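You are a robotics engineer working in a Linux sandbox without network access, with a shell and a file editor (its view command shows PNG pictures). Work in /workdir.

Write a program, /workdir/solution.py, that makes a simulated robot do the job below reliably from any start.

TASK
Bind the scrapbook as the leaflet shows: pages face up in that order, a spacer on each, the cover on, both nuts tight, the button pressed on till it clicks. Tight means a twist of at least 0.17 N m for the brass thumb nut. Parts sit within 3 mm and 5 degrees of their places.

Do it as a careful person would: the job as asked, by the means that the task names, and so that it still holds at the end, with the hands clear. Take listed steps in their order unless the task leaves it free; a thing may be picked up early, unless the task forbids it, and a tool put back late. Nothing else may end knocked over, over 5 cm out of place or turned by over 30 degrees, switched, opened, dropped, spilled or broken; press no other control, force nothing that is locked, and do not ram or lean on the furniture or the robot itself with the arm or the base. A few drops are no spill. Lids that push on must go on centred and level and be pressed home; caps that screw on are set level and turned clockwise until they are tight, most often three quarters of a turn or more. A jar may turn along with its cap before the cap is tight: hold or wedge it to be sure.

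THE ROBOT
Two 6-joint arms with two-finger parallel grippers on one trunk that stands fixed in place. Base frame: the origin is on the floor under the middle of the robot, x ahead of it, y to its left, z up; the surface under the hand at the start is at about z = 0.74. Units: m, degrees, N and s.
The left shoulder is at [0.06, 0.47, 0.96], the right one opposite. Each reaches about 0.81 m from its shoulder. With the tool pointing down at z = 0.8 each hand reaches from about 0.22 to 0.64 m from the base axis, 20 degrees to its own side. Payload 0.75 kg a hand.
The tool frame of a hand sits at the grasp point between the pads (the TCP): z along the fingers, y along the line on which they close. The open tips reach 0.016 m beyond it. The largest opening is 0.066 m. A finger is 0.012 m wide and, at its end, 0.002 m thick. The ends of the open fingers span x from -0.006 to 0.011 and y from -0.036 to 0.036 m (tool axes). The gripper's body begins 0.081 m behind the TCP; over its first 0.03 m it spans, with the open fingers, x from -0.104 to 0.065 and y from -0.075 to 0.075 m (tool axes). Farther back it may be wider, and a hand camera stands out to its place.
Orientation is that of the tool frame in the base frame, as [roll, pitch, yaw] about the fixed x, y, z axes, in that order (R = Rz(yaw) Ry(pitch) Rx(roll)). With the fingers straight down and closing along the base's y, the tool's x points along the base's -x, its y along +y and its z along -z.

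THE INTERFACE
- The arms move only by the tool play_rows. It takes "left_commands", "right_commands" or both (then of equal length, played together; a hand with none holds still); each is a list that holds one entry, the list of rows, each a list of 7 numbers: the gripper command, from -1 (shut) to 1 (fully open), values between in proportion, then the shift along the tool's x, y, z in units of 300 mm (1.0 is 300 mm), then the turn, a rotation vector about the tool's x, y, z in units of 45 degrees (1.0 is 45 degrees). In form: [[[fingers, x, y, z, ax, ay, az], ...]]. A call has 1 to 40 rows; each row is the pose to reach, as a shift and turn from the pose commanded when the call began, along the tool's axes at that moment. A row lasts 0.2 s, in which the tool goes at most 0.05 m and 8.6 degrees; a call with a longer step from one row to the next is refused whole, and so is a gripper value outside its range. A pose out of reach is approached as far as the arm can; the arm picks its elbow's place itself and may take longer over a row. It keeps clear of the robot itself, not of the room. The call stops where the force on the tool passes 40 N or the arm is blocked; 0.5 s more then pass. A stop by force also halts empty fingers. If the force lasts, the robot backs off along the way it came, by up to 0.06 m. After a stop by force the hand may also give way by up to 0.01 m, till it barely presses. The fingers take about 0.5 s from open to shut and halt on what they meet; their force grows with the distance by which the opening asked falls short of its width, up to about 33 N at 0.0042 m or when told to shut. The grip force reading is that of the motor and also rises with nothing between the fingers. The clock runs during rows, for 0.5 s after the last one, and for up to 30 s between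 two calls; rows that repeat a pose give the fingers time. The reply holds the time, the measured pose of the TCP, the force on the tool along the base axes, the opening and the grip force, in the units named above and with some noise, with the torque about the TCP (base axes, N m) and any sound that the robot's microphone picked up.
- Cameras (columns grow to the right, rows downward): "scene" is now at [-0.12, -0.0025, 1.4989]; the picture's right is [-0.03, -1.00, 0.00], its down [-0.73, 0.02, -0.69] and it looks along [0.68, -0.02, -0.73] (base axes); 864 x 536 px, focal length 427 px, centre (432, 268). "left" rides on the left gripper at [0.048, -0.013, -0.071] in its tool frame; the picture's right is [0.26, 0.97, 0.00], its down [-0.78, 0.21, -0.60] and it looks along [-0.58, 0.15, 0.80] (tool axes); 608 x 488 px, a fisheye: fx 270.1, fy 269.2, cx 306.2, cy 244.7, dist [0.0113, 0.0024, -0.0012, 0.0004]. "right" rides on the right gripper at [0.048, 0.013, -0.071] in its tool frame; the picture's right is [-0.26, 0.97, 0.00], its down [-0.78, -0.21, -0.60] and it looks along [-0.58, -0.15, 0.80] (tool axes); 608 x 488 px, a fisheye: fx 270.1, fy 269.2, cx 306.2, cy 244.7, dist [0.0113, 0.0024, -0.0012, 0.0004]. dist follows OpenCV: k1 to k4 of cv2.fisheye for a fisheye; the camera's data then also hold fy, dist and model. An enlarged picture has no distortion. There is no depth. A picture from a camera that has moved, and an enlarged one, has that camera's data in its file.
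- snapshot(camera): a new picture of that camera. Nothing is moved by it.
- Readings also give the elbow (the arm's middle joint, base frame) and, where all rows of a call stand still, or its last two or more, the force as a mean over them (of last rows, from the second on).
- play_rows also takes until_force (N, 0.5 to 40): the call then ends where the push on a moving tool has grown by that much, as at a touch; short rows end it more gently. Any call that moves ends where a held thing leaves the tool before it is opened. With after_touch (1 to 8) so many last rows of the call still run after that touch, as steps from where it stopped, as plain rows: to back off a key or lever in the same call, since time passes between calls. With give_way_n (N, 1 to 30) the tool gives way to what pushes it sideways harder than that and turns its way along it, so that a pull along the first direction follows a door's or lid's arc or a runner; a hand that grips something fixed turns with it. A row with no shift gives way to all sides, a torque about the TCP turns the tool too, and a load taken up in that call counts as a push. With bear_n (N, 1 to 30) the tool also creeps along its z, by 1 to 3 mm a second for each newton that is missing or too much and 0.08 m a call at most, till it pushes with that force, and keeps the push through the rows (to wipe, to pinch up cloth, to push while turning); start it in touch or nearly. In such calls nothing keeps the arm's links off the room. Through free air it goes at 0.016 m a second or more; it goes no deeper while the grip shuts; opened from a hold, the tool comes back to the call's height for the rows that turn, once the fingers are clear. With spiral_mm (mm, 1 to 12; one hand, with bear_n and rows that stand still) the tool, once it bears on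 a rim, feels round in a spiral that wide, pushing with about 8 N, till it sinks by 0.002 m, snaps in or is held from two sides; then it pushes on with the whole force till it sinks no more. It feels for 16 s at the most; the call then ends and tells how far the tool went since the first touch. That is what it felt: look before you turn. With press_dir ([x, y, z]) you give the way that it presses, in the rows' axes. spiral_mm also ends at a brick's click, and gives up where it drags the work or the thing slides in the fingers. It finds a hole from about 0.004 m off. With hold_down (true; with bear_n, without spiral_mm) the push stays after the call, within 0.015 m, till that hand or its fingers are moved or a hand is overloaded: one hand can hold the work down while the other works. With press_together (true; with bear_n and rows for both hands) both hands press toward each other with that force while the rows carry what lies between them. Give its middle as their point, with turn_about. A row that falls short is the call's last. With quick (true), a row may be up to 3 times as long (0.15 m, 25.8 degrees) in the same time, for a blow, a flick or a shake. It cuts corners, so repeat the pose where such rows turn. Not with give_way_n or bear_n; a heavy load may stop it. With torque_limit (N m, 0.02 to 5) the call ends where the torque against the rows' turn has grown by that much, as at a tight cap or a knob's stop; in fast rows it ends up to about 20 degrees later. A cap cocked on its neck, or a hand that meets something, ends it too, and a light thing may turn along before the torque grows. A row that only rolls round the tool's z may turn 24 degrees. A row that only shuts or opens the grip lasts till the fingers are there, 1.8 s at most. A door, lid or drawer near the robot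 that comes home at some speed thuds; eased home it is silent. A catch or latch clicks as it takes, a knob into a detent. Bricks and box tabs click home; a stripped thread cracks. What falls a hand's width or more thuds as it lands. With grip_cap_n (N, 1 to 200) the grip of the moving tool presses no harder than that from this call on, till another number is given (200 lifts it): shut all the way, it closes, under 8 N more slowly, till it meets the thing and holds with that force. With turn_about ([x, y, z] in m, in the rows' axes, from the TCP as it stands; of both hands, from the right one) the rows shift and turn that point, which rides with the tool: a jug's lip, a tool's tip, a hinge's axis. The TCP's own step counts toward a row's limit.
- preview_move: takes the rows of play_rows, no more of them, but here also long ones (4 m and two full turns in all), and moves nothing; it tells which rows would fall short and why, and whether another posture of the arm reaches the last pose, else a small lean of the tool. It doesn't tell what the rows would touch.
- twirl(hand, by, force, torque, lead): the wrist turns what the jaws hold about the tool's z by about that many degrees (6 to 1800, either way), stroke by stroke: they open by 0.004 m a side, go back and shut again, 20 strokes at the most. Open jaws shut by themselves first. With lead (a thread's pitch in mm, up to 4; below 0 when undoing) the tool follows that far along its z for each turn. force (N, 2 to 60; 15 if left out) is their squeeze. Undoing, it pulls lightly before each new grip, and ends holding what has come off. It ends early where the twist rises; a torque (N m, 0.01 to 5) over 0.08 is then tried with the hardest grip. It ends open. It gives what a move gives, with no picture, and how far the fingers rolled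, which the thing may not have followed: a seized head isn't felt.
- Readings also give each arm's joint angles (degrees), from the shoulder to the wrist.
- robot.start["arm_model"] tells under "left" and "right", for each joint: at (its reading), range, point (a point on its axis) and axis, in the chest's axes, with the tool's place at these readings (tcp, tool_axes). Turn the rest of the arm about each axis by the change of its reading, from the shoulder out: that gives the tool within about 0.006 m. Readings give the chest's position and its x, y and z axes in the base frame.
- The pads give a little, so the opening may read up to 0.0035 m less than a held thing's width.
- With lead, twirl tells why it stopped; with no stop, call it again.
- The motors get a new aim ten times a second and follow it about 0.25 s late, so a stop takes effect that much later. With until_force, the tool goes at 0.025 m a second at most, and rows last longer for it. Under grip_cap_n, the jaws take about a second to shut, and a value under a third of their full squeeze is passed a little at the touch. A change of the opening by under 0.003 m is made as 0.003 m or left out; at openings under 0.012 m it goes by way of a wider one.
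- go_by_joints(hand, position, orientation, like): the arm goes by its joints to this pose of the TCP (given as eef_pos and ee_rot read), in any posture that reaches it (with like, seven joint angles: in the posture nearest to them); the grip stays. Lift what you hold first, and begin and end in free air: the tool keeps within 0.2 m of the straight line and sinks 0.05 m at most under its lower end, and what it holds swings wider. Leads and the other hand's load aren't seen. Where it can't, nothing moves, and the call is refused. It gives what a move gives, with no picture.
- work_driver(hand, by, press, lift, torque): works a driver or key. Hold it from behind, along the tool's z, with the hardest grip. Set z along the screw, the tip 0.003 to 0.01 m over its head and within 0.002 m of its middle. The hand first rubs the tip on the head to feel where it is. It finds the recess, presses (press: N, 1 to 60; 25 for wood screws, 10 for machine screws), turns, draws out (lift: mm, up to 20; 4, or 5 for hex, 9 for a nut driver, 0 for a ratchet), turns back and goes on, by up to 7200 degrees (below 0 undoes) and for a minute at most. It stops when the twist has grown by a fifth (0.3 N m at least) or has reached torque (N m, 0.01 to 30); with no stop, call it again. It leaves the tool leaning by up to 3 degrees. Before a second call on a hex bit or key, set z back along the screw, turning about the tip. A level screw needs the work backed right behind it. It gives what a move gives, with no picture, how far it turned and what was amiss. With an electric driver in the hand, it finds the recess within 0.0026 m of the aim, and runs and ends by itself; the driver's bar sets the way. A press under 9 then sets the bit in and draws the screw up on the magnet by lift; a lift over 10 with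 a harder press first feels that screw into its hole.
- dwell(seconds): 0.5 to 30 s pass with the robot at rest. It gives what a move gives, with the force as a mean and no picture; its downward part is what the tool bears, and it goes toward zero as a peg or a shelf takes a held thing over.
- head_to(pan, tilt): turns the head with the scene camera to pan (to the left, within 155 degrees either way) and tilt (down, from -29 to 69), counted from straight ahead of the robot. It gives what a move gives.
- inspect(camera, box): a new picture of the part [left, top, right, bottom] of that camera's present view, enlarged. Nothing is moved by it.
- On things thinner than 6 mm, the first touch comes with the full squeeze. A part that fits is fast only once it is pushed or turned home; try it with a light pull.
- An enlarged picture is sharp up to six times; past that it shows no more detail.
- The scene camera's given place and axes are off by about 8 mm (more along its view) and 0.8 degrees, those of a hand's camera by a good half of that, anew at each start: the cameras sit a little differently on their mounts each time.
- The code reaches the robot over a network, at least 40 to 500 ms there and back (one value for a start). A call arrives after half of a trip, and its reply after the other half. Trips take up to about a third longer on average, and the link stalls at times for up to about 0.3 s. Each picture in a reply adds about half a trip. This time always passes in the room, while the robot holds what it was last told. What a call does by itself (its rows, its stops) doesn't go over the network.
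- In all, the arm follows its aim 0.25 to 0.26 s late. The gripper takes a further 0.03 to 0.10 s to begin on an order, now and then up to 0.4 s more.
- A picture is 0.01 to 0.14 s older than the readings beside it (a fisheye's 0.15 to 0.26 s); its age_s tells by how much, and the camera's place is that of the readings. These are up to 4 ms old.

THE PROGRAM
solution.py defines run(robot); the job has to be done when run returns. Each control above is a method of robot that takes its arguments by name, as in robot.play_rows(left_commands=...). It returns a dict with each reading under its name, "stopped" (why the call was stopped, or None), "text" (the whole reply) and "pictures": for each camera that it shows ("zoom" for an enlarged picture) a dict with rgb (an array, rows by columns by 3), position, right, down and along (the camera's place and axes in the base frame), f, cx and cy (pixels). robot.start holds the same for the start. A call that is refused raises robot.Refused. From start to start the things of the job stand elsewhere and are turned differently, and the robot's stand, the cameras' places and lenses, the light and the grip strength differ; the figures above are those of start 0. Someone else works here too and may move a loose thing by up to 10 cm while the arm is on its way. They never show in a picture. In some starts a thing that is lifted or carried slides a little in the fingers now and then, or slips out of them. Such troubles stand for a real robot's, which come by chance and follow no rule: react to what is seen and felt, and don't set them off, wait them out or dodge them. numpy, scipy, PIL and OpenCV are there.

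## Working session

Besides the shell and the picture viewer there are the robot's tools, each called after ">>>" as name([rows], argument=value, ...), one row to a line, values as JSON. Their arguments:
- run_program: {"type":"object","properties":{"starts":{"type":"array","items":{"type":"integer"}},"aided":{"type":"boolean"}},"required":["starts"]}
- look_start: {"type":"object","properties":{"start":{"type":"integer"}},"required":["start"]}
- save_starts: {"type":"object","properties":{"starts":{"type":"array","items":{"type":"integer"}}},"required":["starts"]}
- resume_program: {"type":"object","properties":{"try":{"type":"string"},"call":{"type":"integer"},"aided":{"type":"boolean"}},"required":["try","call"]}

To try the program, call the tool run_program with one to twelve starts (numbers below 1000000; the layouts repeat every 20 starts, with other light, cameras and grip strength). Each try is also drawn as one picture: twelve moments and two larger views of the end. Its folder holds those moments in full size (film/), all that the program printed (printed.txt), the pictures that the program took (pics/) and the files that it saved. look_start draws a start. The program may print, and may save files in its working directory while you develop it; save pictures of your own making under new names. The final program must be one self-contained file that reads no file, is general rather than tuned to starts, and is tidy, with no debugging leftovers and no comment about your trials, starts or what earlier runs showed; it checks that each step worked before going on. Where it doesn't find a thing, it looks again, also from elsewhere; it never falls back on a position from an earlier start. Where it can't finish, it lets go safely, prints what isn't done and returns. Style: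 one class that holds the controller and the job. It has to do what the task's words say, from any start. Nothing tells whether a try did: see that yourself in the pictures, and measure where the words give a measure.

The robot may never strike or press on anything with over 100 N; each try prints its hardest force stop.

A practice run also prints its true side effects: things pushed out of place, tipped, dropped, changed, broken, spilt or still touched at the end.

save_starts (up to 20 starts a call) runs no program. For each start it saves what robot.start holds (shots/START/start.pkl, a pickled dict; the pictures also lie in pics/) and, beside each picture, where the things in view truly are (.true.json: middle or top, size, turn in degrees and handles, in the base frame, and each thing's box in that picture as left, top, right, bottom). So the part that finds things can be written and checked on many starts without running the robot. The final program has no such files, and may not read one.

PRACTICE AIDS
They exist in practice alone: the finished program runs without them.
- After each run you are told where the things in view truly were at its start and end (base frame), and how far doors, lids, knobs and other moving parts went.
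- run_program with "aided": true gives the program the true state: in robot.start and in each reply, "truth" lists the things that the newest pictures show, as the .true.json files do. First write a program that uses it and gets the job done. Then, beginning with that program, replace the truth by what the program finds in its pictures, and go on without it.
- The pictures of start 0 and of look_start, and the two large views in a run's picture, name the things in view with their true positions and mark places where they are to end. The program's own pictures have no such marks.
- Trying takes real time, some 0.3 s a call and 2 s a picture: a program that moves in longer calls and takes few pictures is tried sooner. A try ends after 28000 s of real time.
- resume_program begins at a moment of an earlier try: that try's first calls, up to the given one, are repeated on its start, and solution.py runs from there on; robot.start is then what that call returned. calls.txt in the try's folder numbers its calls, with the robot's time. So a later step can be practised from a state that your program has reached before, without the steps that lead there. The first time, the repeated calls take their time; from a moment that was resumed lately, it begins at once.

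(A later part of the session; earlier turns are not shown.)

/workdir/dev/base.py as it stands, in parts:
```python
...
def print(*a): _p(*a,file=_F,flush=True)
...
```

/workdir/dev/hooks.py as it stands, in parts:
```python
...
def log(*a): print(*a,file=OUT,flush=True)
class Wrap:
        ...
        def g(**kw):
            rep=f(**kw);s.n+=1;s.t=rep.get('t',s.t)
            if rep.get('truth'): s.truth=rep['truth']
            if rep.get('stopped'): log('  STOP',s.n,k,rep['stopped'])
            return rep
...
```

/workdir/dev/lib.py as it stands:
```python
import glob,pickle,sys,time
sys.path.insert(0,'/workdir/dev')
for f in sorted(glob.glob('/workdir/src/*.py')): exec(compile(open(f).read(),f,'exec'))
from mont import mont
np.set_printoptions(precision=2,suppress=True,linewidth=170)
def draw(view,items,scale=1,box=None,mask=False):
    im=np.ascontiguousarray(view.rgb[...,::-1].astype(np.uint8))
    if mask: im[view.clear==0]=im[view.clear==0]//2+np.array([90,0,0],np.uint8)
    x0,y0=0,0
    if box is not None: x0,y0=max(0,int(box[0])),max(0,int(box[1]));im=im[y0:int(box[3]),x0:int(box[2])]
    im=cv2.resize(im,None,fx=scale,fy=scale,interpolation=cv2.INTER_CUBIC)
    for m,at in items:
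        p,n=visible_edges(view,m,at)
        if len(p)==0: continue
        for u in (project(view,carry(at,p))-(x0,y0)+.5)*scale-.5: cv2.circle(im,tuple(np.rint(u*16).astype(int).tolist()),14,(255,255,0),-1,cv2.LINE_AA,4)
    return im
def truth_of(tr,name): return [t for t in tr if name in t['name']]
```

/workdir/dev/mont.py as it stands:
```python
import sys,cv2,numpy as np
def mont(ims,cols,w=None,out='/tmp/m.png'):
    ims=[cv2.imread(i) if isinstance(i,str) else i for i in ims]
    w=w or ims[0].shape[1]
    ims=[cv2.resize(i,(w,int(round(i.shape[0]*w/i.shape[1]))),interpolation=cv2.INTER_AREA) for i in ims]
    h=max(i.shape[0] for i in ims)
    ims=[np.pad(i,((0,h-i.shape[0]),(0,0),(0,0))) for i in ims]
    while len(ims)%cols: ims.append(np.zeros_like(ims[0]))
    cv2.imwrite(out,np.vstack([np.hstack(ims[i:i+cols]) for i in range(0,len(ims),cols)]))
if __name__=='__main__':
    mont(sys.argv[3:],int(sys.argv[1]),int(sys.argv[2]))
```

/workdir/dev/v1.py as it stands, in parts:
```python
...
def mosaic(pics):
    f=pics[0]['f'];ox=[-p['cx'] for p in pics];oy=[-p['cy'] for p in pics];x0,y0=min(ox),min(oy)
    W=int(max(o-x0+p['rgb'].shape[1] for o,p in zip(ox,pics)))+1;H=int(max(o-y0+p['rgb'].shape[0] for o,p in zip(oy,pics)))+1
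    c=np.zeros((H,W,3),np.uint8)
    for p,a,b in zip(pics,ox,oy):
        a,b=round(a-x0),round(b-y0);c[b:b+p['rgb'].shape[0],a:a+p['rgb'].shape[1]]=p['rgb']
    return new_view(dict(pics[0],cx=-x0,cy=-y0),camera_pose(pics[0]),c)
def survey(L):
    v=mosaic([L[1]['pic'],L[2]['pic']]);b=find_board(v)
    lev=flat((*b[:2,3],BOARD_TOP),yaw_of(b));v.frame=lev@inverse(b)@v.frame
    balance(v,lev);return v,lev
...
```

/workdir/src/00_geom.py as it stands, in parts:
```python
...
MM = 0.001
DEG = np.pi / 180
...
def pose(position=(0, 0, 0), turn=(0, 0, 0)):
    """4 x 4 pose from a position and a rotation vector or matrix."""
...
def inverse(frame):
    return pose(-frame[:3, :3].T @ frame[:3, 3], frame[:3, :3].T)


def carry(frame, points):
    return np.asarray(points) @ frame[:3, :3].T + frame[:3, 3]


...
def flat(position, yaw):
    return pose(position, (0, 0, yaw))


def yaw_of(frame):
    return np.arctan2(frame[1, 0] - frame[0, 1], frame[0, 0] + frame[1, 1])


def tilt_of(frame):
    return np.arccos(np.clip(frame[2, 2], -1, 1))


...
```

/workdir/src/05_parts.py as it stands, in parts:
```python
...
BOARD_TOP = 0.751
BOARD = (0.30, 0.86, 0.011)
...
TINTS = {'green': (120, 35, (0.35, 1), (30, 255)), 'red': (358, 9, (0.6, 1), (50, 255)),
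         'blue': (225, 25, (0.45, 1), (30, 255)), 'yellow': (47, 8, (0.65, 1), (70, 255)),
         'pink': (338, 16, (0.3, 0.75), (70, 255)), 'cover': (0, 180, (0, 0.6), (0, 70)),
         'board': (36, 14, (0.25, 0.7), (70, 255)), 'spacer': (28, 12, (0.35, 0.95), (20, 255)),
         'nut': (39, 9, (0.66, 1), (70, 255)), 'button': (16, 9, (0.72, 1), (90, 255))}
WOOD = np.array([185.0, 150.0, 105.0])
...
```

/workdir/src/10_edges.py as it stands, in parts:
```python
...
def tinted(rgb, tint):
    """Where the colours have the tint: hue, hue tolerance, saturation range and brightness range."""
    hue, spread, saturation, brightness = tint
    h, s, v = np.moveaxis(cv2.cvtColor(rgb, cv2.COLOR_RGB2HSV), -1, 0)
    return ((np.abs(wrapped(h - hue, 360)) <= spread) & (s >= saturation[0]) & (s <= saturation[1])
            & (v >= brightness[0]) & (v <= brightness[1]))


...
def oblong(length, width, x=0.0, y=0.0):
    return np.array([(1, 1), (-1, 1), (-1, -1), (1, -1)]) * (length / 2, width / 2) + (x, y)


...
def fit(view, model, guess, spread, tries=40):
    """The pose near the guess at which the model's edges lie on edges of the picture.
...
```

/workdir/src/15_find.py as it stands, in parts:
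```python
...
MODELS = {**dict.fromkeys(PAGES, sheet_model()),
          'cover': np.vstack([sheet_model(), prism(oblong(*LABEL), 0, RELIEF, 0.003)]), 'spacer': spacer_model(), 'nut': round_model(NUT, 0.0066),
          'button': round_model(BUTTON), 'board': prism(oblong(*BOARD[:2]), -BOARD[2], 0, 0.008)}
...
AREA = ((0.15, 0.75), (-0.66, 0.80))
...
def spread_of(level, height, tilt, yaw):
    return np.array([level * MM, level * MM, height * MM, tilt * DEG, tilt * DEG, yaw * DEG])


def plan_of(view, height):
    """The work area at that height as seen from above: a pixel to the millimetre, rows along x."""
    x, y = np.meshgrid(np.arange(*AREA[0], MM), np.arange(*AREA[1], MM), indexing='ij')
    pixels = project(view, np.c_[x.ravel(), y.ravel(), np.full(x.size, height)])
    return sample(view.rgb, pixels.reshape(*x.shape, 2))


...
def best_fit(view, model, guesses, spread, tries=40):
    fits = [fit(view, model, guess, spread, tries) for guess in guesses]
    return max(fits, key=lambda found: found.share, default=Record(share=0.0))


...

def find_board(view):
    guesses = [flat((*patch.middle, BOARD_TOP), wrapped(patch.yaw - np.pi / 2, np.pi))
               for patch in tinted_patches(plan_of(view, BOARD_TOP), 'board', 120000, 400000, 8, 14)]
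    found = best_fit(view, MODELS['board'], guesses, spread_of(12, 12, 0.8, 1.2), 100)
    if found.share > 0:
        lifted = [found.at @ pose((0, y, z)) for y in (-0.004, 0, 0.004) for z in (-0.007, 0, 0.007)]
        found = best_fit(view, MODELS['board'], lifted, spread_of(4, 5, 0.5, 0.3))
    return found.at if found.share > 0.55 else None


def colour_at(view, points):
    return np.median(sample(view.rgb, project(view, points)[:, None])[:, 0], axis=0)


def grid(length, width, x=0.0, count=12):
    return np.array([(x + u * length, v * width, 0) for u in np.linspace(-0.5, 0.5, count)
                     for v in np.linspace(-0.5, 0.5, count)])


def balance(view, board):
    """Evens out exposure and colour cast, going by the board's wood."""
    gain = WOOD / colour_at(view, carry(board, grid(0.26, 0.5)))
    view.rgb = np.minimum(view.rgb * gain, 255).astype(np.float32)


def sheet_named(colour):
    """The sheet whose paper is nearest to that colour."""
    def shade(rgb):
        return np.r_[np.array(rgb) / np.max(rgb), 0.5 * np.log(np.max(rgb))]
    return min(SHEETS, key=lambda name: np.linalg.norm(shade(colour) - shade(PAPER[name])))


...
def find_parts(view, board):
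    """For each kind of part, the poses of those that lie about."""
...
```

View /tmp/m.png

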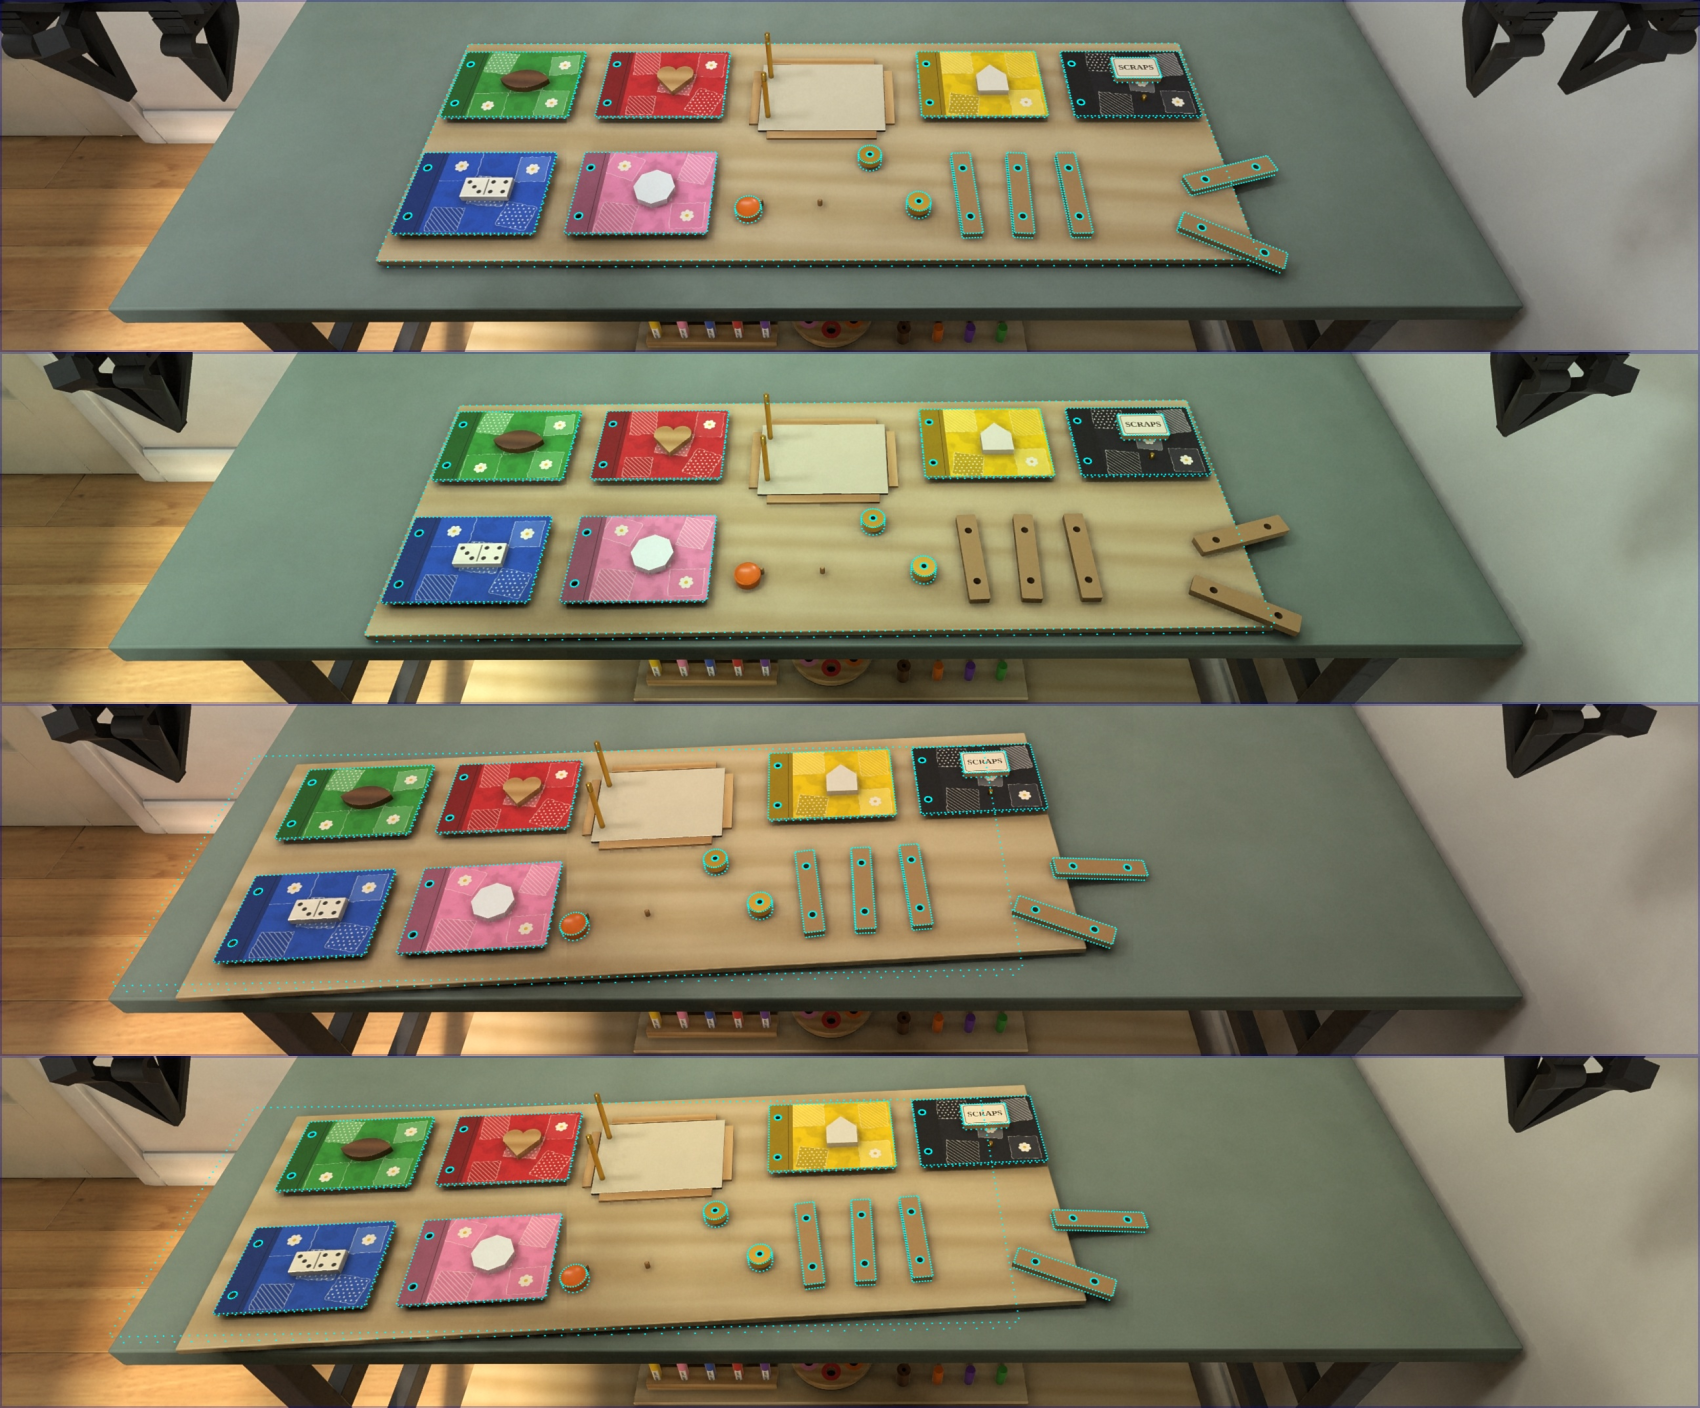

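```bash
cd /workdir && python3 - <<'E'
import re
p='src/15_find.py';s=open(p).read()
a=s.index('def find_board(view):');b=s.index('def colour_at')
s=s[:a]+'''def find_board(view):
    """The board, sought as an oblong whose colour is warmer just inside its outline than just outside."""
    cell, middle = 0.004, np.array([70, 130])
    plan = cv2.resize(plan_of(view, BOARD_TOP), None, fx=MM / cell, fy=MM / cell, interpolation=cv2.INTER_AREA)
    warmth = np.clip((plan[..., 0] - plan[..., 2]) / (plan.sum(axis=2) + 30), -0.05, 0.25)
    matches = []
    for yaw in np.arange(-15, 15.1, 1) * DEG:
        band = np.zeros(2 * middle + 1, np.float32)
        for width, sign in ((0.016, -1), (0, 1), (-0.016, 0)):
            corners = oblong(BOARD[0] + width, BOARD[1] + width) @ flat((0, 0, 0), yaw)[:2, :2].T / cell + middle
            cv2.fillConvexPoly(band, np.rint(16 * corners[:, ::-1]).astype(np.int32), sign, shift=4)
        score = cv2.filter2D(warmth, -1, band - band.sum() * np.abs(band) / np.abs(band).sum())
        place = (np.array(np.unravel_index(score.argmax(), score.shape)) + 0.4) * cell + np.array(AREA)[:, 0]
        matches.append((score.max(), flat((*place, BOARD_TOP), yaw)))
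    guess = max(matches, key=lambda match: match[0])[1]
    found = fit(view, MODELS['board'], guess, spread_of(5, 12, 0.8, 0.6), 100)
    lifted = [found.at @ pose((0, y, z)) for y in (-0.004, 0, 0.004) for z in (-0.007, 0, 0.007)]
    found = best_fit(view, MODELS['board'], lifted, spread_of(4, 5, 0.5, 0.3))
    return found.at if found.share > 0.55 else None


'''+s[b:]
s=s.replace("carry(board, grid(0.26, 0.5))","carry(board, np.vstack([grid(0.02, 0.8, -0.005), grid(0.12, 0.16, -0.08)]))")
open(p,'w').write(s)
E
cat dev/v1.py; ls runs/019_start43/pics | grep zoom | grep png
```

```text
exec(open('dev/lib.py').read())
def mosaic(pics):
    f=pics[0]['f'];ox=[-p['cx'] for p in pics];oy=[-p['cy'] for p in pics];x0,y0=min(ox),min(oy)
    W=int(max(o-x0+p['rgb'].shape[1] for o,p in zip(ox,pics)))+1;H=int(max(o-y0+p['rgb'].shape[0] for o,p in zip(oy,pics)))+1
    c=np.zeros((H,W,3),np.uint8)
    for p,a,b in zip(pics,ox,oy):
        a,b=round(a-x0),round(b-y0);c[b:b+p['rgb'].shape[0],a:a+p['rgb'].shape[1]]=p['rgb']
    return new_view(dict(pics[0],cx=-x0,cy=-y0),camera_pose(pics[0]),c)
def survey(L):
    v=mosaic([L[1]['pic'],L[2]['pic']]);b=find_board(v)
    lev=flat((*b[:2,3],BOARD_TOP),yaw_of(b));v.frame=lev@inverse(b)@v.frame
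    balance(v,lev);return v,lev
if __name__=='__main__':
  o=[]
  for s in map(int,sys.argv[1:]):
    d=pickle.load(open(f'runs/014_start{s}/log.pkl','rb'));L=d['log'];tr=L[0]['truth'];t0=time.time()
    v,lev=survey(L);tb=truth_of(d['start']['truth'],'board')[0];G=flat((*tb['centre'][:2],BOARD_TOP),0)@inverse(lev);v.frame=G@v.frame;lev=G@lev
    P=find_parts(v,lev);items=[(MODELS['board'],lev)];print(s,end=' ')
    er=[]
    for n in SHEETS:
        at=(P[n] or [None])[0]
        if at is None: print('  no',n);continue
        t=truth_of(tr,'front cover' if n=='cover' else n)[0];items.append((MODELS[n],at));er.append([*(at[:2,3]-t['centre'][:2])*1e3,(at[2,3]-.761)*1e3,wrapped(yaw_of(at)-t['yaw']*DEG)/DEG,tilt_of(at)/DEG])
    print('  sheets mean',np.mean(er,0),'max',np.abs(er).max(0),end='')
    for n,ats,tn in (('spacer',P['spacer'],'spacer'),('nut',P['nut'],'nut'),('button',P['button'],'button')):
        T=truth_of(tr,tn);print('  ',n,len(ats),len(T),end=' ')
        for at in ats:
            t=min(T,key=lambda t:np.linalg.norm(at[:3,3]-t['centre']));items.append((MODELS[n],at));e=(at[:3,3]-t['centre'])*1e3-(0,0,{'nut':7,'button':5,'spacer':0}[n]);(np.abs(e).max()>1.3 or t['tilt']%180) and print(np.round(e,1),round(tilt_of(at)/DEG),t['tilt'],end='; ')
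    print('  t',round(time.time()-t0,1));o.append(draw(v,items,1.5,(220,60,1450,440)))
  mont(o[:4],1)
005_zoom.png
006_zoom.png
007_zoom.png
084_zoom.png
085_zoom.png
086_zoom.png
119_zoom.png
120_zoom.png
121_zoom.png
135_zoom.png
136_zoom.png
137_zoom.png
157_zoom.png
158_zoom.png
159_zoom.png
```

```bash
cd /workdir && cat > dev/v5.py <<'E'
exec(open('dev/v1.py').read().split("if __name__")[0])
import json
def pic(run,n):
    d=json.load(open(f'{run}/pics/{n:03d}_zoom.json'));d['rgb']=cv2.imread(f'{run}/pics/{n:03d}_zoom.png')[...,::-1];return d
if __name__=='__main__':
  run=sys.argv[1];R=None
  for n in map(int,sys.argv[2:]):
    v=mosaic([pic(run,n+k) for k in range(3)])
    if R is not None: v.frame=R
    t0=time.time();b=find_board(v)
    if R is None: v.frame=R=flat((*b[:2,3],BOARD_TOP),yaw_of(b))@inverse(b)@v.frame;b=find_board(v)
    t1=time.time();balance(v,b);P=find_parts(v,b)
    print(n,b[:3,3]*1e3,yaw_of(b)/DEG,tilt_of(b)/DEG,{k:len(x) for k,x in P.items()},t1-t0,time.time()-t1)
E
python3 dev/v5.py runs/019_start43 5 84 119 135 157; python3 dev/v1.py 40 43 44 45 47 49 52 55 57 58 | cut -c1-260
```

```text
Traceback (most recent call last):
  File "/workdir/dev/v5.py", line 1, in <module>
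    exec(open('dev/v1.py').read().split("if __name__")[0])
    ~~~~^^^^^^^^^^^^^^^^^^^^^^^^^^^^^^^^^^^^^^^^^^^^^^^^^^
  File "<string>", line 1, in <module>
  File "<string>", line 3, in <module>
  File "/workdir/src/40_job.py", line 4
    def boxes(self, but=None):
IndentationError: unexpected indent
Traceback (most recent call last):
  File "/workdir/dev/v1.py", line 1, in <module>
    exec(open('dev/lib.py').read())
    ~~~~^^^^^^^^^^^^^^^^^^^^^^^^^^^
  File "<string>", line 3, in <module>
  File "/workdir/src/40_job.py", line 4
    def boxes(self, but=None):
IndentationError: unexpected indent
```

```bash
cd /workdir && sed -i "s|^for f in sorted(glob.glob('/workdir/src/\*.py')): exec.*|exec(compile(''.join(open(f).read() for f in sorted(glob.glob('/workdir/src/*.py'))),'src','exec'))|" dev/lib.py && python3 dev/v5.py runs/019_start43 5 84 119 135 157; python3 dev/v1.py 40 43 44 45 47 49 52 55 57 58 | cut -c1-260
```

```text
40   sheets mean [  0.02 145.66   0.64  -0.19   0.37] max [  0.81 146.15   1.69   0.34   0.53]   spacer 5 5 [ 35.1 -17.2   0. ] 0 0; [ 0.  34.4  0. ] 0 0; [-55.  -42.8  -1.6] 90 0; [  0.1 145.3  -0. ] 0 0; [-20.   42.1   0. ] 1 0;    nut 2 2 [  0.3 145.9  -0.1
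43   sheets mean [ 0.02  0.46  0.74 -0.08  0.28] max [0.81 0.9  1.86 0.37 0.39]   spacer 5 5    nut 2 2    button 1 1   t 1.2
44   sheets mean [ 2.3  -4.29 -2.52  0.03  0.69] max [3.14 5.49 4.26 0.31 0.82]   spacer 5 5 [-0.1 -2.6 -0. ] 0 0; [-0.2 -5.3 -0. ] 0 0; [-0.1 -1.9 -0. ] 0 0; [-0.2 -3.8 -0. ] 0 0;    nut 2 2 [-0.3 -4.3 -0.1] 2 0; [-0.3 -4.9 -0.1] 1 0;    button 1 1 [-0.5 -4.6
45   sheets mean [ 0.21  0.41  0.35 -0.09  0.39] max [1.11 0.99 1.59 0.28 0.53]   spacer 5 5 [-0.6  0.3  0.6] 25 36;    nut 2 2    button 1 1   t 1.1
47   sheets mean [ 0.1   0.31  0.55 -0.05  0.36] max [0.66 0.79 1.56 0.28 0.51]   spacer 5 5    nut 2 2    button 1 1   t 1.3
49   no pink
  sheets mean [-0.1   0.22  0.84 -0.1   0.29] max [0.91 0.97 1.76 0.47 0.47]   spacer 5 5    nut 2 2    button 1 1   t 1.4
52   sheets mean [-0.03  0.26  0.77 -0.06  0.31] max [0.68 0.7  1.71 0.28 0.42]   spacer 5 5    nut 2 2    button 1 1   t 1.2
55   sheets mean [ 0.06  0.42  0.67 -0.11  0.3 ] max [1.03 1.02 1.95 0.33 0.47]   spacer 5 5 [-1.2  0.4  1.4] 27 34;    nut 2 2    button 1 1   t 1.4
57   sheets mean [-0.    0.42  0.6  -0.12  0.31] max [1.25 1.01 2.08 0.24 0.42]   spacer 5 5 [ 3.7 -0.3 -4.7] 29 19;    nut 2 2    button 1 1   t 1.3
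58   sheets mean [  0.32 145.78   0.31  -0.13   0.39] max [  1.03 146.2    1.79   0.3    0.51]   spacer 5 5 [101.  -17.8  11. ] 0 180; [  0.  145.3   0. ] 1 180; [ 0.  90.1 -0. ] 0 0; [-28.3 -27.1   0. ] 0 0; [-24.1  45.    0. ] 1 0;    nut 2 2 [-44.1 108.5  -Traceback (most recent call last):
  File "/workdir/dev/v5.py", line 11, in <module>
    if R is None: v.frame=R=flat((*b[:2,3],BOARD_TOP),yaw_of(b))@inverse(b)@v.frame;b=find_board(v)
                                   ~^^^^^^
TypeError: 'NoneType' object is not subscriptable
```

```bash
cd /workdir && python3 - <<'E'
p='src/15_find.py';s=open(p).read()
a=s.index('def find_board(view):');b=s.index('def colour_at')
s=s[:a]+'''def find_board(view):
    """The board, sought as an oblong with much wood inside its outline and little just outside."""
    cell, middle = 0.004, np.array([75, 135])
    plan = cv2.resize(plan_of(view, BOARD_TOP), None, fx=MM / cell, fy=MM / cell, interpolation=cv2.INTER_AREA)
    hue, spread, saturation, brightness = TINTS['board']
    guesses = []
    for ease in (1.0, 1.3, 0.7):
        wood = tinted(plan, (hue, spread, (saturation[0] * ease, saturation[1]), brightness)).astype(np.float32)
        matches = []
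        for yaw in np.arange(-15, 15.1, 1) * DEG:
            template = np.zeros(2 * middle + 1, np.float32)
            for margin, weight in ((0.05, -2), (0, 1)):
                corners = oblong(BOARD[0] + margin, BOARD[1] + margin) @ flat((0, 0, 0), yaw)[:2, :2].T / cell + middle
                cv2.fillConvexPoly(template, np.rint(16 * corners[:, ::-1]).astype(np.int32), weight, shift=4)
            score = cv2.filter2D(wood, -1, template, borderType=cv2.BORDER_CONSTANT)
            place = (np.array(np.unravel_index(score.argmax(), score.shape)) + 0.4) * cell + np.array(AREA)[:, 0]
            matches.append((score.max(), flat((*place, BOARD_TOP), yaw)))
        guesses.append(max(matches, key=lambda match: match[0])[1])
    found = best_fit(view, MODELS['board'], guesses, spread_of(12, 12, 0.8, 1.2), 100)
    lifted = [found.at @ pose((0, y, z)) for y in (-0.004, 0, 0.004) for z in (-0.007, 0, 0.007)]
    found = best_fit(view, MODELS['board'], lifted, spread_of(4, 5, 0.5, 0.3))
    print(found.share,[g[:2,3] for g in guesses])
    return found.at if found.share > 0.6 else None


'''+s[b:]
open(p,'w').write(s)
E
cat runs/019_start43/pics/005_zoom.json; python3 dev/v5.py runs/019_start43 5 84 119 135 157; python3 dev/v1.py 40 43 44 45 47 49 52 55 57 58 | cut -c1-200
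```

```text
{"position": [-0.1211, 0.0, 1.497], "right": [-0.0003, -1.0, 0.0], "down": [-0.7431, 0.0002, -0.6692], "along": [0.6692, -0.0002, -0.7431], "f": 1308.6, "cx": 1296.0, "cy": 115.0, "age_s": 0.032}0.9190751445086706 [array([0.46, 0.03]), array([0.46, 0.03]), array([0.46, 0.03])]
0.9190751445086706 [array([0.45, 0.03]), array([0.45, 0.03]), array([0.45, 0.03])]
5 [453.8   30.91 751.  ] 0.1639597706221101 0.00019702202774538207 {'green': 1, 'red': 1, 'blue': 1, 'yellow': 1, 'pink': 1, 'cover': 1, 'nut': 2, 'button': 1, 'spacer': 5} 1.2978291511535645 0.8507874011993408
0.9335260115606936 [array([0.42, 0.03]), array([0.42, 0.03]), array([0.42, 0.03])]
84 [418.48  28.18 750.93] 0.6729809802202696 0.03507989094053439 {'green': 1, 'red': 1, 'blue': 1, 'yellow': 1, 'pink': 1, 'cover': 1, 'nut': 2, 'button': 1, 'spacer': 5} 0.6137974262237549 0.9311366081237793
0.8815028901734104 [array([0.43, 0.21]), array([0.43, 0.21]), array([0.43, 0.21])]
119 [429.13 207.82 750.95] 3.6217036899390114 0.05460879377916675 {'green': 1, 'red': 1, 'blue': 1, 'yellow': 1, 'pink': 1, 'cover': 1, 'nut': 2, 'button': 1, 'spacer': 5} 0.6039440631866455 0.8099856376647949
0.8901734104046243 [array([0.43, 0.21]), array([0.43, 0.21]), array([0.43, 0.21])]
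135 [429.2  207.8  750.86] 3.627880692481303 0.06600310289228102 {'green': 1, 'red': 1, 'blue': 1, 'yellow': 1, 'pink': 1, 'cover': 1, 'nut': 2, 'button': 1, 'spacer': 5} 0.6035561561584473 0.7783956527709961
0.8988439306358381 [array([0.43, 0.21]), array([0.43, 0.21]), array([0.43, 0.21])]
157 [429.22 207.83 750.83] 3.6290682114865302 0.06713048128183055 {'green': 1, 'red': 1, 'blue': 1, 'yellow': 1, 'pink': 1, 'cover': 1, 'nut': 2, 'button': 1, 'spacer': 5} 0.602541446685791 0.8213424682617188
0.869942196531792 [array([0.45, 0.02]), array([0.45, 0.03]), array([ 0.41, -0.01])]
40   sheets mean [ 0.    0.62  0.63 -0.16  0.36] max [0.77 1.14 1.6  0.31 0.49]   spacer 5 5 [-2.   1.1  3.4] 90 90;    nut 2 2    button 1 1   t 1.5
0.8901734104046243 [array([0.46, 0.03]), array([0.46, 0.03]), array([0.46, 0.03])]
43   sheets mean [ 0.02  0.42  0.74 -0.07  0.29] max [0.77 0.85 1.81 0.38 0.4 ]   spacer 5 5    nut 2 2    button 1 1   t 1.6
0.9450867052023122 [array([ 0.49, -0.04]), array([ 0.49, -0.04]), array([ 0.49, -0.03])]
44   sheets mean [-0.05  0.28  0.68 -0.05  0.32] max [0.92 0.83 1.75 0.28 0.41]   spacer 5 5    nut 2 2    button 1 1   t 1.4
0.8294797687861272 [array([0.44, 0.03]), array([0.44, 0.03]), array([0.44, 0.03])]
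45   sheets mean [ 0.21  0.42  0.35 -0.09  0.4 ] max [1.1  1.   1.6  0.28 0.54]   spacer 5 5 [-0.6  0.3  0.6] 25 36;    nut 2 2    button 1 1   t 1.2
0.8641618497109826 [array([ 0.48, -0.02]), array([ 0.48, -0.02]), array([ 0.48, -0.02])]
47   sheets mean [ 0.11  0.31  0.54 -0.05  0.36] max [0.66 0.79 1.56 0.28 0.5 ]   spacer 5 5    nut 2 2    button 1 1   t 1.4
0.8988439306358381 [array([ 0.47, -0.08]), array([ 0.47, -0.08]), array([ 0.47, -0.08])]
49   no pink
  sheets mean [-0.09  0.22  0.82 -0.1   0.29] max [0.9  0.98 1.76 0.48 0.47]   spacer 5 5    nut 2 2    button 1 1   t 1.5
0.953757225433526 [array([0.42, 0.01]), array([0.42, 0.01]), array([0.42, 0.02])]
52   sheets mean [-0.03  0.27  0.77 -0.06  0.31] max [0.68 0.7  1.71 0.28 0.42]   spacer 5 5    nut 2 2    button 1 1   t 1.4
0.8670520231213873 [array([0.42, 0.03]), array([0.42, 0.03]), array([0.42, 0.03])]
55   sheets mean [ 0.06  0.42  0.67 -0.11  0.3 ] max [1.03 1.04 1.95 0.34 0.47]   spacer 5 5 [-1.2  0.4  1.4] 27 34;    nut 2 2    button 1 1   t 1.5
0.8930635838150289 [array([0.48, 0.04]), array([0.48, 0.04]), array([0.48, 0.03])]
57   sheets mean [ 0.    0.41  0.59 -0.12  0.32] max [1.24 1.   2.07 0.24 0.44]   spacer 5 5 [ 3.7 -0.3 -4.7] 29 19;    nut 2 2    button 1 1   t 1.4
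0.9393063583815029 [array([0.46, 0.03]), array([0.46, 0.03]), array([0.46, 0.03])]
58   sheets mean [ 0.03  0.42  0.68 -0.07  0.34] max [0.85 1.07 1.88 0.28 0.44]   spacer 5 5    nut 2 2    button 1 1   t 1.6
```

```bash
cd /workdir && sed -i '/print(found.share,\[g/d' src/15_find.py && cat > /tmp/t.py <<'E'
exec(open('dev/v1.py').read().split("if __name__")[0])
for s in (49,40,52,58):
    d=pickle.load(open(f'runs/014_start{s}/log.pkl','rb'));L=d['log']
    v,lev=survey(L);P=find_parts(v,lev);print(s,{k:len(x) for k,x in P.items()})
    for n,(x,y) in dict(green=(.075,.35),red=(.075,.18),blue=(-.075,.35),pink=(-.075,.18),yellow=(.075,-.18),cover=(.075,-.35)).items():
        c=colour_at(v,carry(lev@flat((x,y,.01),-np.pi/2),grid(0.105, 0.09, 0.012)));print('  ',n,c.round(),sheet_named(c),cv2.cvtColor(c[None,None],cv2.COLOR_RGB2HSV)[0,0],end='')
    print()
    if s==49: cv2.imwrite('/tmp/m.png',draw(v,[],1,(220,60,1450,440)))
E
python3 /tmp/t.py
```

```text
49 {'green': 1, 'red': 1, 'blue': 1, 'yellow': 1, 'pink': 0, 'cover': 1, 'nut': 2, 'button': 1, 'spacer': 5}
   green [ 82. 137.  58.] green [101.55   0.57 136.69]   red [192.  64.  58.] red [  2.88   0.7  191.52]   blue [ 57.  80. 134.] blue [222.14   0.57 134.15]   pink [197. 132. 141.] pink [352.1    0.33 196.71]   yellow [197. 178.  72.] yellow [ 50.77   0.64 197.01]   cover [79. 68. 55.] cover [32.33  0.31 78.64]
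40 {'green': 1, 'red': 1, 'blue': 1, 'yellow': 1, 'pink': 1, 'cover': 1, 'nut': 2, 'button': 1, 'spacer': 5}
   green [ 77. 135.  56.] green [103.83   0.58 135.05]   red [193.  62.  56.] red [  2.86   0.71 193.21]   blue [ 57.  79. 139.] blue [223.5    0.59 138.73]   pink [203. 125. 135.] pink [351.91   0.39 202.75]   yellow [207. 182.  75.] yellow [ 48.69   0.64 206.74]   cover [75. 65. 58.] cover [25.13  0.23 74.57]
52 {'green': 1, 'red': 1, 'blue': 1, 'yellow': 1, 'pink': 1, 'cover': 1, 'nut': 2, 'button': 1, 'spacer': 5}
   green [ 79. 140.  58.] green [104.52   0.59 139.57]   red [195.  58.  52.] red [  2.44   0.73 194.98]   blue [ 56.  80. 142.] blue [223.11   0.6  141.76]   pink [204. 122. 136.] pink [349.92   0.4  204.34]   yellow [212. 179.  60.] yellow [ 46.97   0.72 212.45]   cover [80. 65. 55.] cover [24.88  0.31 79.77]
58 {'green': 1, 'red': 1, 'blue': 1, 'yellow': 1, 'pink': 1, 'cover': 1, 'nut': 2, 'button': 1, 'spacer': 5}
   green [ 76. 142.  59.] green [107.28   0.59 141.85]   red [206.  61.  55.] red [  2.39   0.73 205.55]   blue [ 54.  79. 142.] blue [222.69   0.62 141.59]   pink [218. 127. 142.] pink [349.77   0.42 217.56]   yellow [228. 187.  52.] yellow [ 45.95   0.77 227.77]   cover [79. 73. 59.] cover [39.67  0.26 79.48]
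```

View /tmp/m.png

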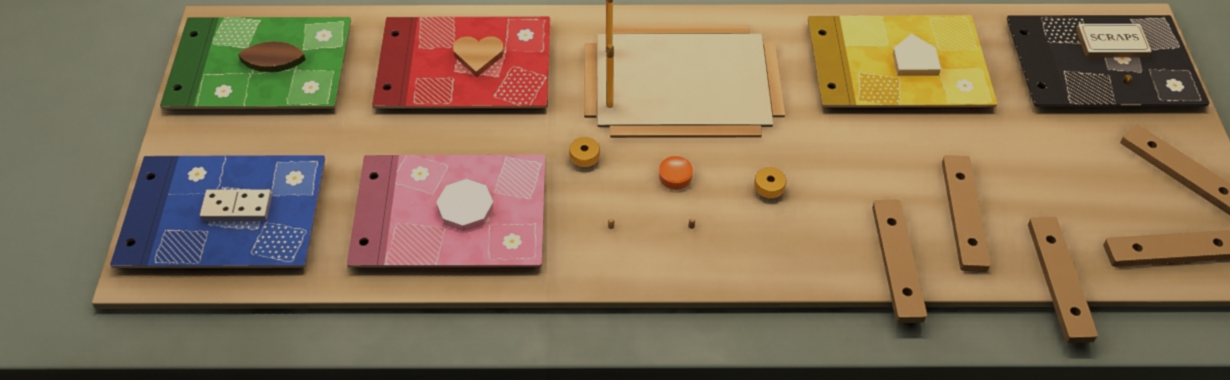

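```bash
cd /workdir && cat > /tmp/t.py <<'E'
exec(open('dev/v1.py').read().split("if __name__")[0])
o=[]
for s in (40,43,44,45,47,49,52,55,57,58):
    d=pickle.load(open(f'runs/014_start{s}/log.pkl','rb'));L=d['log']
    v,lev=survey(L);old=colour_at(v,carry(lev,grid(.26,.5)));o.append(WOOD*WOOD/old)
print(np.array(o).round(),np.median(o,0))
E
python3 /tmp/t.py
```

```text
[[182. 152. 110.]
 [182. 162. 119.]
 [181. 151. 107.]
 [181. 153. 111.]
 [182. 152. 108.]
 [182. 151. 110.]
 [183. 158. 115.]
 [183. 155. 111.]
 [183. 154. 111.]
 [178. 153. 112.]] [181.95 153.36 110.63]
```

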